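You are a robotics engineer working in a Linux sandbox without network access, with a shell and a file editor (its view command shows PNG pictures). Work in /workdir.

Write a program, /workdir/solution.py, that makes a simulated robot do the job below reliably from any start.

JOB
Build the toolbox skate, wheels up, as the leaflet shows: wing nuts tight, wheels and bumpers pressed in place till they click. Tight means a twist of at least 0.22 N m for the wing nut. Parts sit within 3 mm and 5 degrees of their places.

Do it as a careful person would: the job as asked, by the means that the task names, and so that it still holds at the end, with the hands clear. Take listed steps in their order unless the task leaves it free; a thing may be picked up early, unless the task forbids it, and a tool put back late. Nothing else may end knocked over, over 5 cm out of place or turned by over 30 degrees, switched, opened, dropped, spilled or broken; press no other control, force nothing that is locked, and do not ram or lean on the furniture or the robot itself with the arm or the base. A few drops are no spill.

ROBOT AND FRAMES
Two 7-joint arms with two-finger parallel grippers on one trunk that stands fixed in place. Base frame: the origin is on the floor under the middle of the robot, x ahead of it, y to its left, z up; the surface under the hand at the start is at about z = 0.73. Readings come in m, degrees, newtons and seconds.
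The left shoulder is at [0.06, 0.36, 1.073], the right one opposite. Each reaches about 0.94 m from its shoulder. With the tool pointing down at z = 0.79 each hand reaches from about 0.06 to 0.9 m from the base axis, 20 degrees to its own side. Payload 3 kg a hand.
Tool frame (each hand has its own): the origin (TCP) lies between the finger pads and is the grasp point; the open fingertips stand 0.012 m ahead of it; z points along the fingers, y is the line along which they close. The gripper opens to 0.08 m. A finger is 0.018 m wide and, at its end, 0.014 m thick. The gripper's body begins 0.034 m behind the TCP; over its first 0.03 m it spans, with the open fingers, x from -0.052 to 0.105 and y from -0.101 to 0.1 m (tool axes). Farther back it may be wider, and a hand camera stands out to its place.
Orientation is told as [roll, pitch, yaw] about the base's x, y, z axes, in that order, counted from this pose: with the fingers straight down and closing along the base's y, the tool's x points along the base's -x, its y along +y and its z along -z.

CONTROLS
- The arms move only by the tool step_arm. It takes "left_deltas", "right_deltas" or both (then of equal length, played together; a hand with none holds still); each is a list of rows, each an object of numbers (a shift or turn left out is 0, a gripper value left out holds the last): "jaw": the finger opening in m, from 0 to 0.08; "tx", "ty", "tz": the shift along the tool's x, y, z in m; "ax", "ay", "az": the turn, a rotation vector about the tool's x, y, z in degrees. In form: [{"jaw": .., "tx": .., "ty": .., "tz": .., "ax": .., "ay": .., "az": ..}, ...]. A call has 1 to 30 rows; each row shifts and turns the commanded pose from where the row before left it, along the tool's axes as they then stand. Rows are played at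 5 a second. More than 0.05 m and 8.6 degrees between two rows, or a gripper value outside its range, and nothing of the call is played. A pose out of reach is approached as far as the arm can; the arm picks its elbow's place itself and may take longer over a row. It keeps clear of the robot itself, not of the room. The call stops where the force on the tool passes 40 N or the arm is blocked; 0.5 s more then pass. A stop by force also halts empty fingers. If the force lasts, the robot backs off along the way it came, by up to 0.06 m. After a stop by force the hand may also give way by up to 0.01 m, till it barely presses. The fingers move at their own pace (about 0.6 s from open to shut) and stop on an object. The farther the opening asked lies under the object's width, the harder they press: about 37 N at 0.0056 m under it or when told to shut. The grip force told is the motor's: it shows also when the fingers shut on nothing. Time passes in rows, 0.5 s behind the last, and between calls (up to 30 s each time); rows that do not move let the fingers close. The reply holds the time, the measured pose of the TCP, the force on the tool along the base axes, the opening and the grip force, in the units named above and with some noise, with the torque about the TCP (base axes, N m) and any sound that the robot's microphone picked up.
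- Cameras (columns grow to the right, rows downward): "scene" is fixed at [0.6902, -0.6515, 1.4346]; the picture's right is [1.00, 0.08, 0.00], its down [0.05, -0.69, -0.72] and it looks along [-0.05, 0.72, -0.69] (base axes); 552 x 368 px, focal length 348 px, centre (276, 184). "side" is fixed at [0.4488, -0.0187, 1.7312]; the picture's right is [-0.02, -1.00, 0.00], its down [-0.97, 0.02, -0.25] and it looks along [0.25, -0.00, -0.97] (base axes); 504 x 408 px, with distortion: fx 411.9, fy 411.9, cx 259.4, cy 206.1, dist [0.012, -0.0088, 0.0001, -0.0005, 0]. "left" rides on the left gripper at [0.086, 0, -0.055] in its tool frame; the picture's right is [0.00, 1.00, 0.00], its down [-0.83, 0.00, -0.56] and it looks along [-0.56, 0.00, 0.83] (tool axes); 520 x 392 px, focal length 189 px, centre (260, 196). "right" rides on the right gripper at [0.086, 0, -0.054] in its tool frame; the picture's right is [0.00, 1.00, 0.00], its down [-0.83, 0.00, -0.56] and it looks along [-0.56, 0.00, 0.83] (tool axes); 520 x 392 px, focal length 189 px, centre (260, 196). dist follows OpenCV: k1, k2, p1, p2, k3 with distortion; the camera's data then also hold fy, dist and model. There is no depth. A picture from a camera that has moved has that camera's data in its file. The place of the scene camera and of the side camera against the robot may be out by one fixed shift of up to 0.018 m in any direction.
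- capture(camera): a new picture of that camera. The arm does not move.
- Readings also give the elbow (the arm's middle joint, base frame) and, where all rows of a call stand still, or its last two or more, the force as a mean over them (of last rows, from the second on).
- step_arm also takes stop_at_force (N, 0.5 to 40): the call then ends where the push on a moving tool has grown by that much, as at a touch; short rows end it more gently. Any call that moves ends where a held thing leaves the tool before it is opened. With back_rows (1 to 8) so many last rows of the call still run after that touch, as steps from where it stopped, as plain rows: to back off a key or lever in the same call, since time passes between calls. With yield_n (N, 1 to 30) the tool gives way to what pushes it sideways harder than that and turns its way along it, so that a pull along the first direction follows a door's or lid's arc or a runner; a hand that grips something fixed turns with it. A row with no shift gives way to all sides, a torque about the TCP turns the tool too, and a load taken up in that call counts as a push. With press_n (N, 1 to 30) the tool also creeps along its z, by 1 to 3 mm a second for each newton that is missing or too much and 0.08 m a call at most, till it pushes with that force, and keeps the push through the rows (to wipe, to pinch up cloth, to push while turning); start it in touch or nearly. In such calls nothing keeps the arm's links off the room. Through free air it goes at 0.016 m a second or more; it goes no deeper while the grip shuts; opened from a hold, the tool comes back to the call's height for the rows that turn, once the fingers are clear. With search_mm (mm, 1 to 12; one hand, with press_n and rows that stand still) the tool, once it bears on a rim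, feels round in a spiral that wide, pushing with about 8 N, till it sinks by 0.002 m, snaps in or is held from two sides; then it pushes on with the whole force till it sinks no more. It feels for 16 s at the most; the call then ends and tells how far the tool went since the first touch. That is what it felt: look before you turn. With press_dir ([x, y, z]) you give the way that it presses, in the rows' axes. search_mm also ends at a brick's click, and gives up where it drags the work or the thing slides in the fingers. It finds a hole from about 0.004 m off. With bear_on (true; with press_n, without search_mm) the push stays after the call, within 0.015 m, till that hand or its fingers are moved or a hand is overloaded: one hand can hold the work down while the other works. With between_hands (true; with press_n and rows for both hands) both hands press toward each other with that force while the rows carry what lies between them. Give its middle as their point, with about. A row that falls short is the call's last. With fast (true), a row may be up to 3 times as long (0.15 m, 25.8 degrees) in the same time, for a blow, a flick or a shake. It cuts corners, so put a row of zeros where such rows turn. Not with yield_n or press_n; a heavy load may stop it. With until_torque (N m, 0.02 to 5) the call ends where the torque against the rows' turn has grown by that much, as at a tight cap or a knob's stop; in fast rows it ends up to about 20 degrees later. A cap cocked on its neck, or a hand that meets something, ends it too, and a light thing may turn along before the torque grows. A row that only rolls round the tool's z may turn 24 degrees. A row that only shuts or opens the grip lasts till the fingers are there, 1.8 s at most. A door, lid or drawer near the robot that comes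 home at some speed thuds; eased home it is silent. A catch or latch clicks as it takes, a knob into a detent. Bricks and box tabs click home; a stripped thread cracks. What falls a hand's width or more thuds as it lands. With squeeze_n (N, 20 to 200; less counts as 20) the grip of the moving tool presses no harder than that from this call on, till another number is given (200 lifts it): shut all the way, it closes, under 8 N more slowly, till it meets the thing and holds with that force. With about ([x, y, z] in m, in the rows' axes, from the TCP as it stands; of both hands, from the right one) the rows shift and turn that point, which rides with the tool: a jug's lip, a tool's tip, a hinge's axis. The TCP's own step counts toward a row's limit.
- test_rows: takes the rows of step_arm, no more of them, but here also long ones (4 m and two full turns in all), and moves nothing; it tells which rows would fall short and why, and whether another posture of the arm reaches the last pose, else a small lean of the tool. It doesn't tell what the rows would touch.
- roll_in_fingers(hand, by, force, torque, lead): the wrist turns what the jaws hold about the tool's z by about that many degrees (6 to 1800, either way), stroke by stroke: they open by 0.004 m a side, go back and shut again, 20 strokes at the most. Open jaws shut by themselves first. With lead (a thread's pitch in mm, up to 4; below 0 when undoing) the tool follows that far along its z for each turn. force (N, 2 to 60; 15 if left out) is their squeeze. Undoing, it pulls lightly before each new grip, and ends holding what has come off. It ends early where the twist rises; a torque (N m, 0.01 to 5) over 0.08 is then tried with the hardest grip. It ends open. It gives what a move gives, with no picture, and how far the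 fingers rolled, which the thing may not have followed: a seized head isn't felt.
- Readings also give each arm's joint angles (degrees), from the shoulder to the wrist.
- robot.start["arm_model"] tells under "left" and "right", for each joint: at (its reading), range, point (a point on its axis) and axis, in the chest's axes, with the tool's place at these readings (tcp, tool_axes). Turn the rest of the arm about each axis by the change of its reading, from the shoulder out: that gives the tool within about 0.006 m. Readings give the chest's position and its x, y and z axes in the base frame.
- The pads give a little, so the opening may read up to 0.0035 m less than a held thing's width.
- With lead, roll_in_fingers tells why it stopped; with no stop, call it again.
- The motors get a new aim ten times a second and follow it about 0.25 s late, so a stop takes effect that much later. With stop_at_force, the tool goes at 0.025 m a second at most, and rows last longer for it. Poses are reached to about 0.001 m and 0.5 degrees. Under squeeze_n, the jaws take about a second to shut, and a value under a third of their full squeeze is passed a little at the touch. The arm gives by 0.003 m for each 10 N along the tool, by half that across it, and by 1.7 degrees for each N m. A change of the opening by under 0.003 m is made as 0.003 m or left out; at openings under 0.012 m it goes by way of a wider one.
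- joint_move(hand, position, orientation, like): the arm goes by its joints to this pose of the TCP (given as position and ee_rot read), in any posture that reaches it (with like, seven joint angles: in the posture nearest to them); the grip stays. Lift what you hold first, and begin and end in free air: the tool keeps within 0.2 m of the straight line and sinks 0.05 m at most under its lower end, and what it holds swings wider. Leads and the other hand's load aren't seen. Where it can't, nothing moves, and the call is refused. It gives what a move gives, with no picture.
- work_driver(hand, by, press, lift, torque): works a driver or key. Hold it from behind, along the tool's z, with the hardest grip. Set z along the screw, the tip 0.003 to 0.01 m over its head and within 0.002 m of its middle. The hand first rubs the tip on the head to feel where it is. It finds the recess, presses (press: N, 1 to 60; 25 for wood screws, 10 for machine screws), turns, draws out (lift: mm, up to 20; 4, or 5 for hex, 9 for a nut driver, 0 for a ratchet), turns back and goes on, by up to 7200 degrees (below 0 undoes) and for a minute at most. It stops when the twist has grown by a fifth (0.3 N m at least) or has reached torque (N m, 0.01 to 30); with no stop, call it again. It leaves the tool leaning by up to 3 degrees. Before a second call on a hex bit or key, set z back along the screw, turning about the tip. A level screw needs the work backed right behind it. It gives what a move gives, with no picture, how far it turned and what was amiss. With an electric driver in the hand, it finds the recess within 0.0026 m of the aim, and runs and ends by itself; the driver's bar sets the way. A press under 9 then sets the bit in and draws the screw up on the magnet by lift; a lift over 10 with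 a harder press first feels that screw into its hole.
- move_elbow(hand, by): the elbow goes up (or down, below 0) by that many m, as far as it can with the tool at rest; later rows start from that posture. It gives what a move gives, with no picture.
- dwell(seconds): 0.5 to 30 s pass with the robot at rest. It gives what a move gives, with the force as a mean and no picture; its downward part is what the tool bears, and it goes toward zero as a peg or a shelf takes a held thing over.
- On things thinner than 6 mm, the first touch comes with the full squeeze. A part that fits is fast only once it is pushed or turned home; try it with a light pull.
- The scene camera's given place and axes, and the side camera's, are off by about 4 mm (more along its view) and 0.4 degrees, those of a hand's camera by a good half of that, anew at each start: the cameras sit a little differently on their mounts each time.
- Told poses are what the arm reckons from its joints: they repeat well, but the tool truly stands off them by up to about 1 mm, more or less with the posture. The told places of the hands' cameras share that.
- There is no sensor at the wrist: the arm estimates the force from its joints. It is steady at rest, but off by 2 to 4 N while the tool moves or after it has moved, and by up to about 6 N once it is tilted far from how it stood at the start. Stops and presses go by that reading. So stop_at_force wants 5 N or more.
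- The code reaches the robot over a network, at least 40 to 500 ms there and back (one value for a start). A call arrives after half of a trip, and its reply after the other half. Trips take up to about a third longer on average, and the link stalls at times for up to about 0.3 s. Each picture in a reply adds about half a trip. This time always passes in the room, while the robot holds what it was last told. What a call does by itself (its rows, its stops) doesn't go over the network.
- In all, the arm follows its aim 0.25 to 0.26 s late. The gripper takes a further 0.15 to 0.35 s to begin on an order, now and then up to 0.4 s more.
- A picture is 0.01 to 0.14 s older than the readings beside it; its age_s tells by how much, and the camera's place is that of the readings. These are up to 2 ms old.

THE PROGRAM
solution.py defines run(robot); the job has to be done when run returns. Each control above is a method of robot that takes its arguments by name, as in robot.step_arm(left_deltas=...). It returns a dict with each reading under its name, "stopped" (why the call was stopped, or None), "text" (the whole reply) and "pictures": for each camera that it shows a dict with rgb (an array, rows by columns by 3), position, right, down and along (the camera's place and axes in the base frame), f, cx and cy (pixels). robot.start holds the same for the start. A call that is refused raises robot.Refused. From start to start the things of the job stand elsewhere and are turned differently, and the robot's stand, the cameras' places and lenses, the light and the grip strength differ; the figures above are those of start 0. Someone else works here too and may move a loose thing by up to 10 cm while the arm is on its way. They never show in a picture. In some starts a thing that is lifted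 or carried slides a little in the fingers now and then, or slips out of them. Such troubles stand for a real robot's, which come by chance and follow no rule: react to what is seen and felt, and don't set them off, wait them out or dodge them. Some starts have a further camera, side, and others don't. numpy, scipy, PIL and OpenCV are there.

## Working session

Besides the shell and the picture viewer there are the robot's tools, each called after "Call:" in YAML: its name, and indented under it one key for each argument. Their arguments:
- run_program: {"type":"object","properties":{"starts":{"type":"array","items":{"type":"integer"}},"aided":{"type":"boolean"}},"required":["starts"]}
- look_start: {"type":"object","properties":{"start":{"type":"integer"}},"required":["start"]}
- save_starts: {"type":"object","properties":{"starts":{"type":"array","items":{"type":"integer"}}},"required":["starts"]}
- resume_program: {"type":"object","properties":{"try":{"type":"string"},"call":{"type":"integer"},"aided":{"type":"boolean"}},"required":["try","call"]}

Start 0 reads:
time_s: 0.0
left_position: [0.5827, 0.2349, 1.0401]
left_ee_rot: [0.0, 0.0, 0.0]
left_force: [0.0, 0.0, 0.0]
left_torque: [0.0, 0.0, 0.0]
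left_gripper_width: 0.08
left_finger_force: 0.1
left_joint angles: [8.3, 0.1, 5.1, 123.2, 0.0, 56.7, 13.5]
left_elbow: [0.141, 0.341, 1.3891]
right_position: [0.4929, -0.2192, 1.021]
right_ee_rot: [0.0, 0.0, 0.0]
right_force: [0.0, 0.0, 0.0]
right_torque: [0.0, 0.0, 0.0]
right_gripper_width: 0.08
right_finger_force: 0.2
right_joint angles: [11.0, -12.3, 6.9, 140.2, 1.9, 52.0, 16.6]
right_elbow: [0.0701, -0.348, 1.3989]
chest position: [0.0, 0.0, 1.073]
chest axes: [[1.0, 0.0, 0.0], [0.0, 1.0, 0.0], [0.0, 0.0, 1.0]]
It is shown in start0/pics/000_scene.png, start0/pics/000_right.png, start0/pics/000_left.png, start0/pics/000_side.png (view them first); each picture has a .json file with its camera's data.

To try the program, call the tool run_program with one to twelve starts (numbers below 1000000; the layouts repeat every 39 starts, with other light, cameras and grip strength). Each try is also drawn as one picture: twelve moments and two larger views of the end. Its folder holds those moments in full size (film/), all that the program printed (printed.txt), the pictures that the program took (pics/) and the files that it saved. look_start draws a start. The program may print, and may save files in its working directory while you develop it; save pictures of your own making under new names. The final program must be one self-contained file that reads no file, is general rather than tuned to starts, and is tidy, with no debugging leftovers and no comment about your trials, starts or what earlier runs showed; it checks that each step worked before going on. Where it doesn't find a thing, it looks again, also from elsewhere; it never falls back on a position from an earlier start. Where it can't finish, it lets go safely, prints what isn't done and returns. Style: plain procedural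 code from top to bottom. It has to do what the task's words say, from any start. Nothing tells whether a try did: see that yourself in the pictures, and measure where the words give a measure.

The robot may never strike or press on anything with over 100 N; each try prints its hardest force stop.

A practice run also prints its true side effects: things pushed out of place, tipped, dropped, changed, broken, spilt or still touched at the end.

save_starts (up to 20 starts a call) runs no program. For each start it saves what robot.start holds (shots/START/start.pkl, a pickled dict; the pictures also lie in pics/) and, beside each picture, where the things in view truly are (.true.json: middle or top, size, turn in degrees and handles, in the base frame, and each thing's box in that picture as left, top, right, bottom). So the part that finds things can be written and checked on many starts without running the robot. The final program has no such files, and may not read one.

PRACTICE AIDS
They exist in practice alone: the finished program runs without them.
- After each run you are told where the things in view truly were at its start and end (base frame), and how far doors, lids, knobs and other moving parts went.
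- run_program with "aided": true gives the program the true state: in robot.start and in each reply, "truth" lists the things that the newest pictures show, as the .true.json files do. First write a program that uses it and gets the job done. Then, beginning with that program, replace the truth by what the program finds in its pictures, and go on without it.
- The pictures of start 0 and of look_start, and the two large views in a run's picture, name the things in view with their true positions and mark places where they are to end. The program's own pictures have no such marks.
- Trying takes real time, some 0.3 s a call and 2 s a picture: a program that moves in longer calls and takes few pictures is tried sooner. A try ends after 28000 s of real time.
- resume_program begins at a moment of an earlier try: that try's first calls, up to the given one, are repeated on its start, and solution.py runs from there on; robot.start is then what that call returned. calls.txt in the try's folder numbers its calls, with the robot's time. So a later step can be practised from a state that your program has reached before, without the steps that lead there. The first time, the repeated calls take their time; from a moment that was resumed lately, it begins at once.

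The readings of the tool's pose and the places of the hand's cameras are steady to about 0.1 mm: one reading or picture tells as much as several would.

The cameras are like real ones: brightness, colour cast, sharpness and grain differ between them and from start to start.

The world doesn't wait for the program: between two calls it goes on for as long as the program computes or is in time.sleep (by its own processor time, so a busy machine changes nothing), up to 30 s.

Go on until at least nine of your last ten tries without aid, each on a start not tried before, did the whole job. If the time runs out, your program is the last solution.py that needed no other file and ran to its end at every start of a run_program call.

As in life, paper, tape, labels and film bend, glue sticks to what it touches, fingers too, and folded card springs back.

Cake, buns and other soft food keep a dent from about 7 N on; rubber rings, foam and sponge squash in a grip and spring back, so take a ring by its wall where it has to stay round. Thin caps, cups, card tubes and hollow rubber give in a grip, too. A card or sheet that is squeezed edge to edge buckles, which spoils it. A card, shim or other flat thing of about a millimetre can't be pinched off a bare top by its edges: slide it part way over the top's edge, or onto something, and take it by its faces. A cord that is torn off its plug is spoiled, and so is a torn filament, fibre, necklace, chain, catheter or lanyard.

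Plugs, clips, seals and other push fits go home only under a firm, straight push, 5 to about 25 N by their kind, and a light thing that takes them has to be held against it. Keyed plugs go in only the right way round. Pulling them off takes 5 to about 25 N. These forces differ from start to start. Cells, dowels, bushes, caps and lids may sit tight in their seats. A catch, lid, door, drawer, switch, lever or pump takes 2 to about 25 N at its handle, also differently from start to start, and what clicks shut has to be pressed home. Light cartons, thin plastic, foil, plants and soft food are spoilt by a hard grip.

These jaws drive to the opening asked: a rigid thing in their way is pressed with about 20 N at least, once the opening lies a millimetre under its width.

```bash
cd /workdir; ls -laR . | head -50; cat start0/pics/*.json; nproc; free -g; python3 -c "import cv2, scipy, numpy; print(cv2.__version__, scipy.__version__, numpy.__version__)"; pip list 2>/dev/null
```

```text
.:
total 16
drwxr-xr-x  4 agent agent 4096 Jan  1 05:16 .
drwxr-xr-x 22 root  root  4096 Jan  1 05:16 ..
drwxr-xr-x  2 agent agent 4096 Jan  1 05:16 pics
drwxr-xr-x  3 agent agent 4096 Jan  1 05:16 start0

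./pics:
total 8
drwxr-xr-x 2 agent agent 4096 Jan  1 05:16 .
drwxr-xr-x 4 agent agent 4096 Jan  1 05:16 ..

./start0:
total 12
drwxr-xr-x 3 agent agent 4096 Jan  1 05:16 .
drwxr-xr-x 4 agent agent 4096 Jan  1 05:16 ..
drwxr-xr-x 2 agent agent 4096 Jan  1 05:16 pics

./start0/pics:
total 1132
drwxr-xr-x 2 agent agent   4096 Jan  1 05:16 .
drwxr-xr-x 3 agent agent   4096 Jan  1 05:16 ..
-rw-r--r-- 1 agent agent    194 Jan  1  1970 000_left.json
-rw-r--r-- 1 agent agent 268253 Jan  1  1970 000_left.png
-rw-r--r-- 1 agent agent    194 Jan  1  1970 000_right.json
-rw-r--r-- 1 agent agent 259736 Jan  1  1970 000_right.png
-rw-r--r-- 1 agent agent    194 Jan  1  1970 000_scene.json
-rw-r--r-- 1 agent agent 279161 Jan  1  1970 000_scene.png
-rw-r--r-- 1 agent agent    277 Jan  1  1970 000_side.json
-rw-r--r-- 1 agent agent 315751 Jan  1  1970 000_side.png
{"position": [0.4966, 0.2347, 1.0966], "right": [0.0007, 1.0, 0.0006], "down": [0.8269, -0.001, 0.5624], "along": [0.5624, 0.0002, -0.8269], "f": 189.1, "cx": 260.0, "cy": 196.0, "age_s": 0.025}{"position": [0.4075, -0.2198, 1.077], "right": [0.0014, 1.0, 0.0008], "down": [0.8265, -0.0016, 0.563], "along": [0.563, -0.0001, -0.8265], "f": 189.1, "cx": 260.0, "cy": 196.0, "age_s": 0.024}{"position": [0.6902, -0.6515, 1.4346], "right": [0.9972, 0.0751, 0.0], "down": [0.052, -0.69, -0.722], "along": [-0.0542, 0.7199, -0.6919], "f": 348.5, "cx": 276.0, "cy": 184.0, "age_s": 0.084}{"position": [0.4488, -0.0187, 1.7312], "right": [-0.0172, -0.9999, 0.0], "down": [-0.967, 0.0166, -0.2544], "along": [0.2543, -0.0044, -0.9671], "f": 411.9, "cx": 259.4, "cy": 206.1, "fy": 411.9, "dist": [0.012, -0.0088, 0.0001, -0.0005, 0], "model": "radial", "age_s": 0.093}2
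               total        used        free      shared  buff/cache   available
Mem:               3           0           3           0           0           3
Swap:              0           0           0
4.12.0 1.16.1 2.3.5
```

View /workdir/start0/pics/000_scene.png

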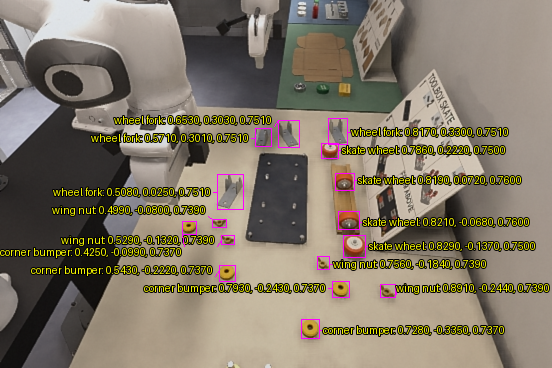

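View /workdir/start0/pics/000_right.png

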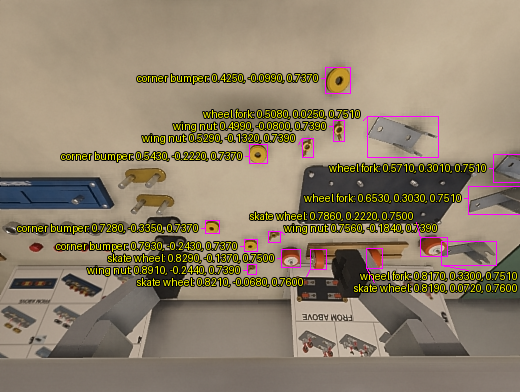

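View /workdir/start0/pics/000_left.png

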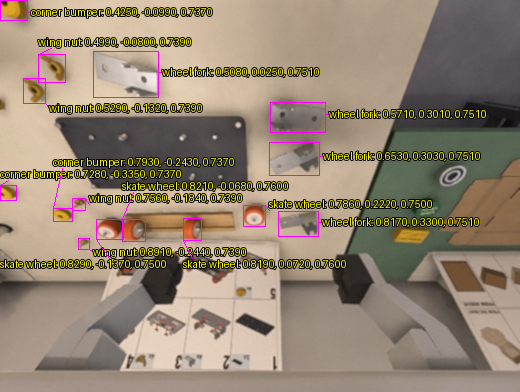

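View /workdir/start0/pics/000_side.png

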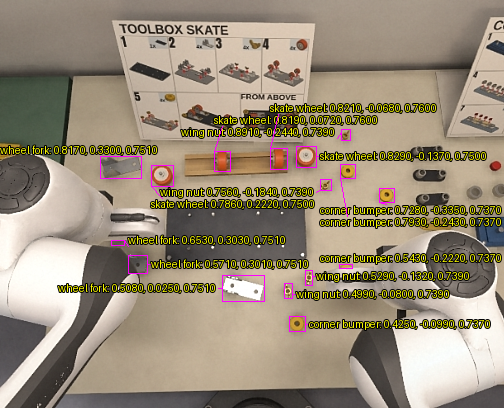

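Call:
save_starts:
  starts: [0,1,2,3,4,5,6,7,8,9,10,11,12,13,14,15,16,17,18,19]

```text
shots/0: start.pkl, pics/000_scene.true.json, pics/000_right.true.json, pics/000_left.true.json, pics/000_side.true.json
shots/1: start.pkl, pics/000_scene.true.json, pics/000_right.true.json, pics/000_left.true.json, pics/000_side.true.json
shots/2: start.pkl, pics/000_scene.true.json, pics/000_right.true.json, pics/000_left.true.json, pics/000_side.true.json
shots/3: start.pkl, pics/000_scene.true.json, pics/000_right.true.json, pics/000_left.true.json, pics/000_side.true.json
shots/4: start.pkl, pics/000_scene.true.json, pics/000_right.true.json, pics/000_left.true.json, pics/000_side.true.json
shots/5: start.pkl, pics/000_scene.true.json, pics/000_right.true.json, pics/000_left.true.json, pics/000_side.true.json
shots/6: start.pkl, pics/000_scene.true.json, pics/000_right.true.json, pics/000_left.true.json, pics/000_side.true.json
shots/7: start.pkl, pics/000_scene.true.json, pics/000_right.true.json, pics/000_left.true.json, pics/000_side.true.json
shots/8: start.pkl, pics/000_scene.true.json, pics/000_right.true.json, pics/000_left.true.json, pics/000_side.true.json
shots/9: start.pkl, pics/000_scene.true.json, pics/000_right.true.json, pics/000_left.true.json, pics/000_side.true.json
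shots/10: start.pkl, pics/000_scene.true.json, pics/000_right.true.json, pics/000_left.true.json, pics/000_side.true.json
shots/11: start.pkl, pics/000_scene.true.json, pics/000_right.true.json, pics/000_left.true.json, pics/000_side.true.json
shots/12: start.pkl, pics/000_scene.true.json, pics/000_right.true.json, pics/000_left.true.json, pics/000_side.true.json
shots/13: start.pkl, pics/000_scene.true.json, pics/000_right.true.json, pics/000_left.true.json, pics/000_side.true.json
shots/14: start.pkl, pics/000_scene.true.json, pics/000_right.true.json, pics/000_left.true.json, pics/000_side.true.json
shots/15: start.pkl, pics/000_scene.true.json, pics/000_right.true.json, pics/000_left.true.json, pics/000_side.true.json
shots/16: start.pkl, pics/000_scene.true.json, pics/000_right.true.json, pics/000_left.true.json, pics/000_side.true.json
shots/17: start.pkl, pics/000_scene.true.json, pics/000_right.true.json, pics/000_left.true.json, pics/000_side.true.json
shots/18: start.pkl, pics/000_scene.true.json, pics/000_right.true.json, pics/000_left.true.json, pics/000_side.true.json
shots/19: start.pkl, pics/000_scene.true.json, pics/000_right.true.json, pics/000_left.true.json, pics/000_side.true.json
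```

```bash
cd /workdir; ls -R shots | head -40; cat shots/0/pics/*scene.true.json
```

```text
shots:
0
1
10
11
12
13
14
15
16
17
18
19
2
3
4
5
6
7
8
9

shots/0:
pics
start.pkl

shots/0/pics:
000_left.json
000_left.png
000_left.true.json
000_right.json
000_right.png
000_right.true.json
000_scene.json
000_scene.png
000_scene.true.json
000_side.json
000_side.png
000_side.true.json

{"time_s": 0.0, "things": [{"name": "wheel fork", "centre": [0.817, 0.33, 0.751], "size": [0.036, 0.092, 0.043], "yaw": 14.0, "tilt": 0, "foot_top_z": [0.73, 0.773], "box": [328, 118, 347, 144]}, {"name": "wheel fork", "centre": [0.508, 0.025, 0.751], "size": [0.036, 0.092, 0.043], "yaw": -15.0, "tilt": 0, "foot_top_z": [0.73, 0.773], "box": [217, 174, 243, 209]}, {"name": "wheel fork", "centre": [0.571, 0.301, 0.751], "size": [0.036, 0.092, 0.043], "yaw": 173.0, "tilt": 0, "foot_top_z": [0.73, 0.773], "box": [255, 128, 271, 146]}, {"name": "wheel fork", "centre": [0.653, 0.303, 0.751], "size": [0.036, 0.092, 0.043], "yaw": 26.0, "tilt": 0, "foot_top_z": [0.73, 0.773], "box": [278, 120, 299, 147]}, {"name": "wing nut", "centre": [0.529, -0.132, 0.739], "size": [0.036, 0.017, 0.019], "yaw": -15.0, "tilt": 0, "foot_top_z": [0.73, 0.749], "box": [221, 235, 234, 244]}, {"name": "wing nut", "centre": [0.891, -0.244, 0.739], "size": [0.036, 0.017, 0.019], "yaw": 138.0, "tilt": 0, "foot_top_z": [0.73, 0.749], "box": [380, 284, 395, 297]}, {"name": "wing nut", "centre": [0.499, -0.08, 0.739], "size": [0.036, 0.017, 0.019], "yaw": -167.0, "tilt": 0, "foot_top_z": [0.73, 0.749], "box": [212, 219, 226, 227]}, {"name": "wing nut", "centre": [0.756, -0.184, 0.739], "size": [0.036, 0.017, 0.019], "yaw": 133.0, "tilt": 0, "foot_top_z": [0.73, 0.749], "box": [317, 256, 329, 269]}, {"name": "skate wheel", "centre":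 [0.786, 0.222, 0.75], "size": [0.04, 0.05, 0.05], "yaw": 73.0, "tilt": 90, "foot_top_z": [0.73, 0.77], "box": [321, 143, 338, 158]}, {"name": "skate wheel", "centre": [0.819, 0.072, 0.76], "size": [0.04, 0.05, 0.05], "yaw": -89.0, "tilt": 4, "foot_top_z": [0.734, 0.787], "box": [335, 173, 354, 190]}, {"name": "skate wheel", "centre": [0.829, -0.137, 0.75], "size": [0.04, 0.05, 0.05], "yaw": -110.0, "tilt": 90, "foot_top_z": [0.73, 0.77], "box": [343, 235, 365, 257]}, {"name": "skate wheel", "centre": [0.821, -0.068, 0.76], "size": [0.04, 0.05, 0.05], "yaw": -89.0, "tilt": 4, "foot_top_z": [0.734, 0.787], "box": [338, 211, 359, 229]}, {"name": "corner bumper", "centre": [0.728, -0.335, 0.737], "size": [0.034, 0.034, 0.014], "yaw": -17.0, "tilt": 0, "foot_top_z": [0.73, 0.744], "box": [301, 319, 319, 338]}, {"name": "corner bumper", "centre": [0.425, -0.099, 0.737], "size": [0.034, 0.034, 0.014], "yaw": 170.0, "tilt": 0, "foot_top_z": [0.73, 0.744], "box": [182, 221, 196, 234]}, {"name": "corner bumper", "centre": [0.543, -0.222, 0.737], "size": [0.034, 0.034, 0.014], "yaw": 166.0, "tilt": 0, "foot_top_z": [0.73, 0.744], "box": [219, 265, 235, 281]}, {"name": "corner bumper", "centre": [0.793, -0.243, 0.737], "size": [0.034, 0.034, 0.014], "yaw": -131.0, "tilt": 0, "foot_top_z": [0.73, 0.744], "box": [332, 281, 349, 297]}]}
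```

Call:
save_starts:
  starts: [20,21,22,23,24,25,26,27,28,29,30,31,32,33,34,35,36,37,38]

```text
shots/20: start.pkl, pics/000_scene.true.json, pics/000_right.true.json, pics/000_left.true.json, pics/000_side.true.json
shots/21: start.pkl, pics/000_scene.true.json, pics/000_right.true.json, pics/000_left.true.json, pics/000_side.true.json
shots/22: start.pkl, pics/000_scene.true.json, pics/000_right.true.json, pics/000_left.true.json, pics/000_side.true.json
shots/23: start.pkl, pics/000_scene.true.json, pics/000_right.true.json, pics/000_left.true.json, pics/000_side.true.json
shots/24: start.pkl, pics/000_scene.true.json, pics/000_right.true.json, pics/000_left.true.json, pics/000_side.true.json
shots/25: start.pkl, pics/000_scene.true.json, pics/000_right.true.json, pics/000_left.true.json, pics/000_side.true.json
shots/26: start.pkl, pics/000_scene.true.json, pics/000_right.true.json, pics/000_left.true.json, pics/000_side.true.json
shots/27: start.pkl, pics/000_scene.true.json, pics/000_right.true.json, pics/000_left.true.json, pics/000_side.true.json
shots/28: start.pkl, pics/000_scene.true.json, pics/000_right.true.json, pics/000_left.true.json, pics/000_side.true.json
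shots/29: start.pkl, pics/000_scene.true.json, pics/000_right.true.json, pics/000_left.true.json, pics/000_side.true.json
shots/30: start.pkl, pics/000_scene.true.json, pics/000_right.true.json, pics/000_left.true.json, pics/000_side.true.json
shots/31: start.pkl, pics/000_scene.true.json, pics/000_right.true.json, pics/000_left.true.json, pics/000_side.true.json
shots/32: start.pkl, pics/000_scene.true.json, pics/000_right.true.json, pics/000_left.true.json, pics/000_side.true.json
shots/33: start.pkl, pics/000_scene.true.json, pics/000_right.true.json, pics/000_left.true.json, pics/000_side.true.json
shots/34: start.pkl, pics/000_scene.true.json, pics/000_right.true.json, pics/000_left.true.json, pics/000_side.true.json
shots/35: start.pkl, pics/000_scene.true.json, pics/000_right.true.json, pics/000_left.true.json, pics/000_side.true.json
shots/36: start.pkl, pics/000_scene.true.json, pics/000_right.true.json, pics/000_left.true.json, pics/000_side.true.json
shots/37: start.pkl, pics/000_scene.true.json, pics/000_right.true.json, pics/000_left.true.json, pics/000_side.true.json
shots/38: start.pkl, pics/000_scene.true.json, pics/000_right.true.json, pics/000_left.true.json, pics/000_side.true.json
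```

```bash
cd /workdir; mkdir -p w; cat > w/mont.py <<'E'
import pickle, numpy as np, cv2, sys
def load(s): return pickle.load(open(f'/workdir/shots/{s}/start.pkl','rb'))
if __name__=='__main__':
    d=load(0)
    for k,v in d.items():
        if k!='pictures': print(k, v)
    for k,v in d['pictures'].items(): print(k,{a:b for a,b in v.items() if a!='rgb'})
    ims=[load(s)['pictures']['scene']['rgb'] for s in range(12)]
    print([i.shape for i in ims])
    H=max(i.shape[0] for i in ims);W=max(i.shape[1] for i in ims)
    ims=[cv2.copyMakeBorder(i,0,H-i.shape[0],0,W-i.shape[1],0) for i in ims]
    m=np.vstack([np.hstack(ims[i*3:i*3+3]) for i in range(4)])
    cv2.imwrite('w/m.png',m[...,::-1])
E
python3 w/mont.py
```

```text
stopped None
text time_s: 0.0
left_position: [0.5827, 0.2349, 1.0401]
left_ee_rot: [0.0, 0.0, 0.0]
left_force: [0.0, 0.0, 0.0]
left_torque: [0.0, 0.0, 0.0]
left_gripper_width: 0.08
left_finger_force: 0.1
left_joint angles: [8.3, 0.1, 5.1, 123.2, 0.0, 56.7, 13.5]
left_elbow: [0.141, 0.341, 1.3891]
right_position: [0.4929, -0.2192, 1.021]
right_ee_rot: [0.0, 0.0, 0.0]
right_force: [0.0, 0.0, 0.0]
right_torque: [0.0, 0.0, 0.0]
right_gripper_width: 0.08
right_finger_force: 0.2
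right_joint angles: [11.0, -12.3, 6.9, 140.2, 1.9, 52.0, 16.6]
right_elbow: [0.0701, -0.348, 1.3989]
chest position: [0.0, 0.0, 1.073]
chest axes: [[1.0, 0.0, 0.0], [0.0, 1.0, 0.0], [0.0, 0.0, 1.0]]
time_s 0.0
left_position [0.5827, 0.2349, 1.0401]
left_ee_rot [0.0, 0.0, 0.0]
left_force [0.0, 0.0, 0.0]
left_torque [0.0, 0.0, 0.0]
left_gripper_width 0.08
left_finger_force 0.1
left_joint angles [8.3, 0.1, 5.1, 123.2, 0.0, 56.7, 13.5]
left_elbow [0.141, 0.341, 1.3891]
right_position [0.4929, -0.2192, 1.021]
right_ee_rot [0.0, 0.0, 0.0]
right_force [0.0, 0.0, 0.0]
right_torque [0.0, 0.0, 0.0]
right_gripper_width 0.08
right_finger_force 0.2
right_joint angles [11.0, -12.3, 6.9, 140.2, 1.9, 52.0, 16.6]
right_elbow [0.0701, -0.348, 1.3989]
chest position [0.0, 0.0, 1.073]
chest axes [[1.0, 0.0, 0.0], [0.0, 1.0, 0.0], [0.0, 0.0, 1.0]]
arm_model {'left': {'at': [8.34, 0.12, 5.12, 123.15, -0.03, 56.71, 13.49], 'range': [[-164.0, 164.0], [-99.0, 99.0], [-164.0, 164.0], [6.0, 174.0], [-164.0, 164.0], [-33.0, 179.0], [-209.0, 119.0]], 'point': [[0.06, 0.36, 0.0], [0.06, 0.36, 0.0], [0.0607, 0.3599, 0.316], [0.1409, 0.3407, 0.3158], [0.4972, 0.2555, 0.1741], [0.4972, 0.2555, 0.1741], [0.5828, 0.235, 0.0671]], 'axis': [[0.0, 0.0, -1.0], [0.145, 0.9894, 0.0], [-0.0021, 0.0003, -1.0], [0.2326, 0.9726, -0.0002], [-0.8131, 0.1946, 0.5487], [0.2329, 0.9725, 0.0002], [-0.0002, -0.0001, 1.0]], 'slides': [False, False, False, False, False, False, False], 'tcp': [0.5828, 0.235, -0.0329], 'tool_axes': [[-1.0, -0.0005, -0.0002], [-0.0005, 1.0, 0.0001], [0.0002, 0.0001, -1.0]]}, 'right': {'at': [11.0, -12.33, 6.92, 140.19, 1.87, 52.02, 16.62], 'range': [[-164.0, 164.0], [-99.0, 99.0], [-164.0, 164.0], [6.0, 174.0], [-164.0, 164.0], [-33.0, 179.0], [-209.0, 119.0]], 'point': [[0.06, -0.36, 0.0], [0.06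, -0.36, 0.0], [-0.0062, -0.3729, 0.3087], [0.0704, -0.3479, 0.3262], [0.4084, -0.2442, 0.1552], [0.4084, -0.2442, 0.1552], [0.4929, -0.2191, 0.0482]], 'axis': [[0.0, 0.0, 1.0], [-0.1908, 0.9816, 0.0], [-0.2096, -0.0407, 0.9769], [-0.3048, 0.9521, -0.0257], [0.7558, 0.2254, -0.6148], [-0.2857, 0.9583, 0.0001], [0.0007, 0.0003, -1.0]], 'slides': [False, False, False, False, False, False, False], 'tcp': [0.4929, -0.219, -0.0518], 'tool_axes': [[-1.0, 0.0004, -0.0007], [0.0004, 1.0, 0.0003], [0.0007, 0.0003, -1.0]]}}
scene {'position': array([ 0.6902, -0.6515,  1.4346]), 'right': array([0.9972, 0.0751, 0.    ]), 'down': array([ 0.052, -0.69 , -0.722]), 'along': array([-0.0542,  0.7199, -0.6919]), 'f': 348.5, 'cx': 276.0, 'cy': 184.0, 'age_s': 0.084}
right {'position': array([ 0.4075, -0.2198,  1.077 ]), 'right': array([1.4e-03, 1.0e+00, 8.0e-04]), 'down': array([ 0.8265, -0.0016,  0.563 ]), 'along': array([ 5.630e-01, -1.000e-04, -8.265e-01]), 'f': 189.1, 'cx': 260.0, 'cy': 196.0, 'age_s': 0.024}
left {'position': array([0.4966, 0.2347, 1.0966]), 'right': array([7.e-04, 1.e+00, 6.e-04]), 'down': array([ 0.8269, -0.001 ,  0.5624]), 'along': array([ 5.624e-01,  2.000e-04, -8.269e-01]), 'f': 189.1, 'cx': 260.0, 'cy': 196.0, 'age_s': 0.025}
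side {'position': array([ 0.4488, -0.0187,  1.7312]), 'right': array([-0.0172, -0.9999,  0.    ]), 'down': array([-0.967 ,  0.0166, -0.2544]), 'along': array([ 0.2543, -0.0044, -0.9671]), 'f': 411.9, 'cx': 259.4, 'cy': 206.1, 'fy': 411.9, 'dist': array([ 0.012 , -0.0088,  0.0001, -0.0005,  0.    ]), 'model': 'radial', 'age_s': 0.093}
[(368, 552, 3), (368, 552, 3), (368, 552, 3), (368, 552, 3), (368, 552, 3), (368, 552, 3), (368, 552, 3), (368, 552, 3), (368, 552, 3), (368, 552, 3), (368, 552, 3), (368, 552, 3)]
```

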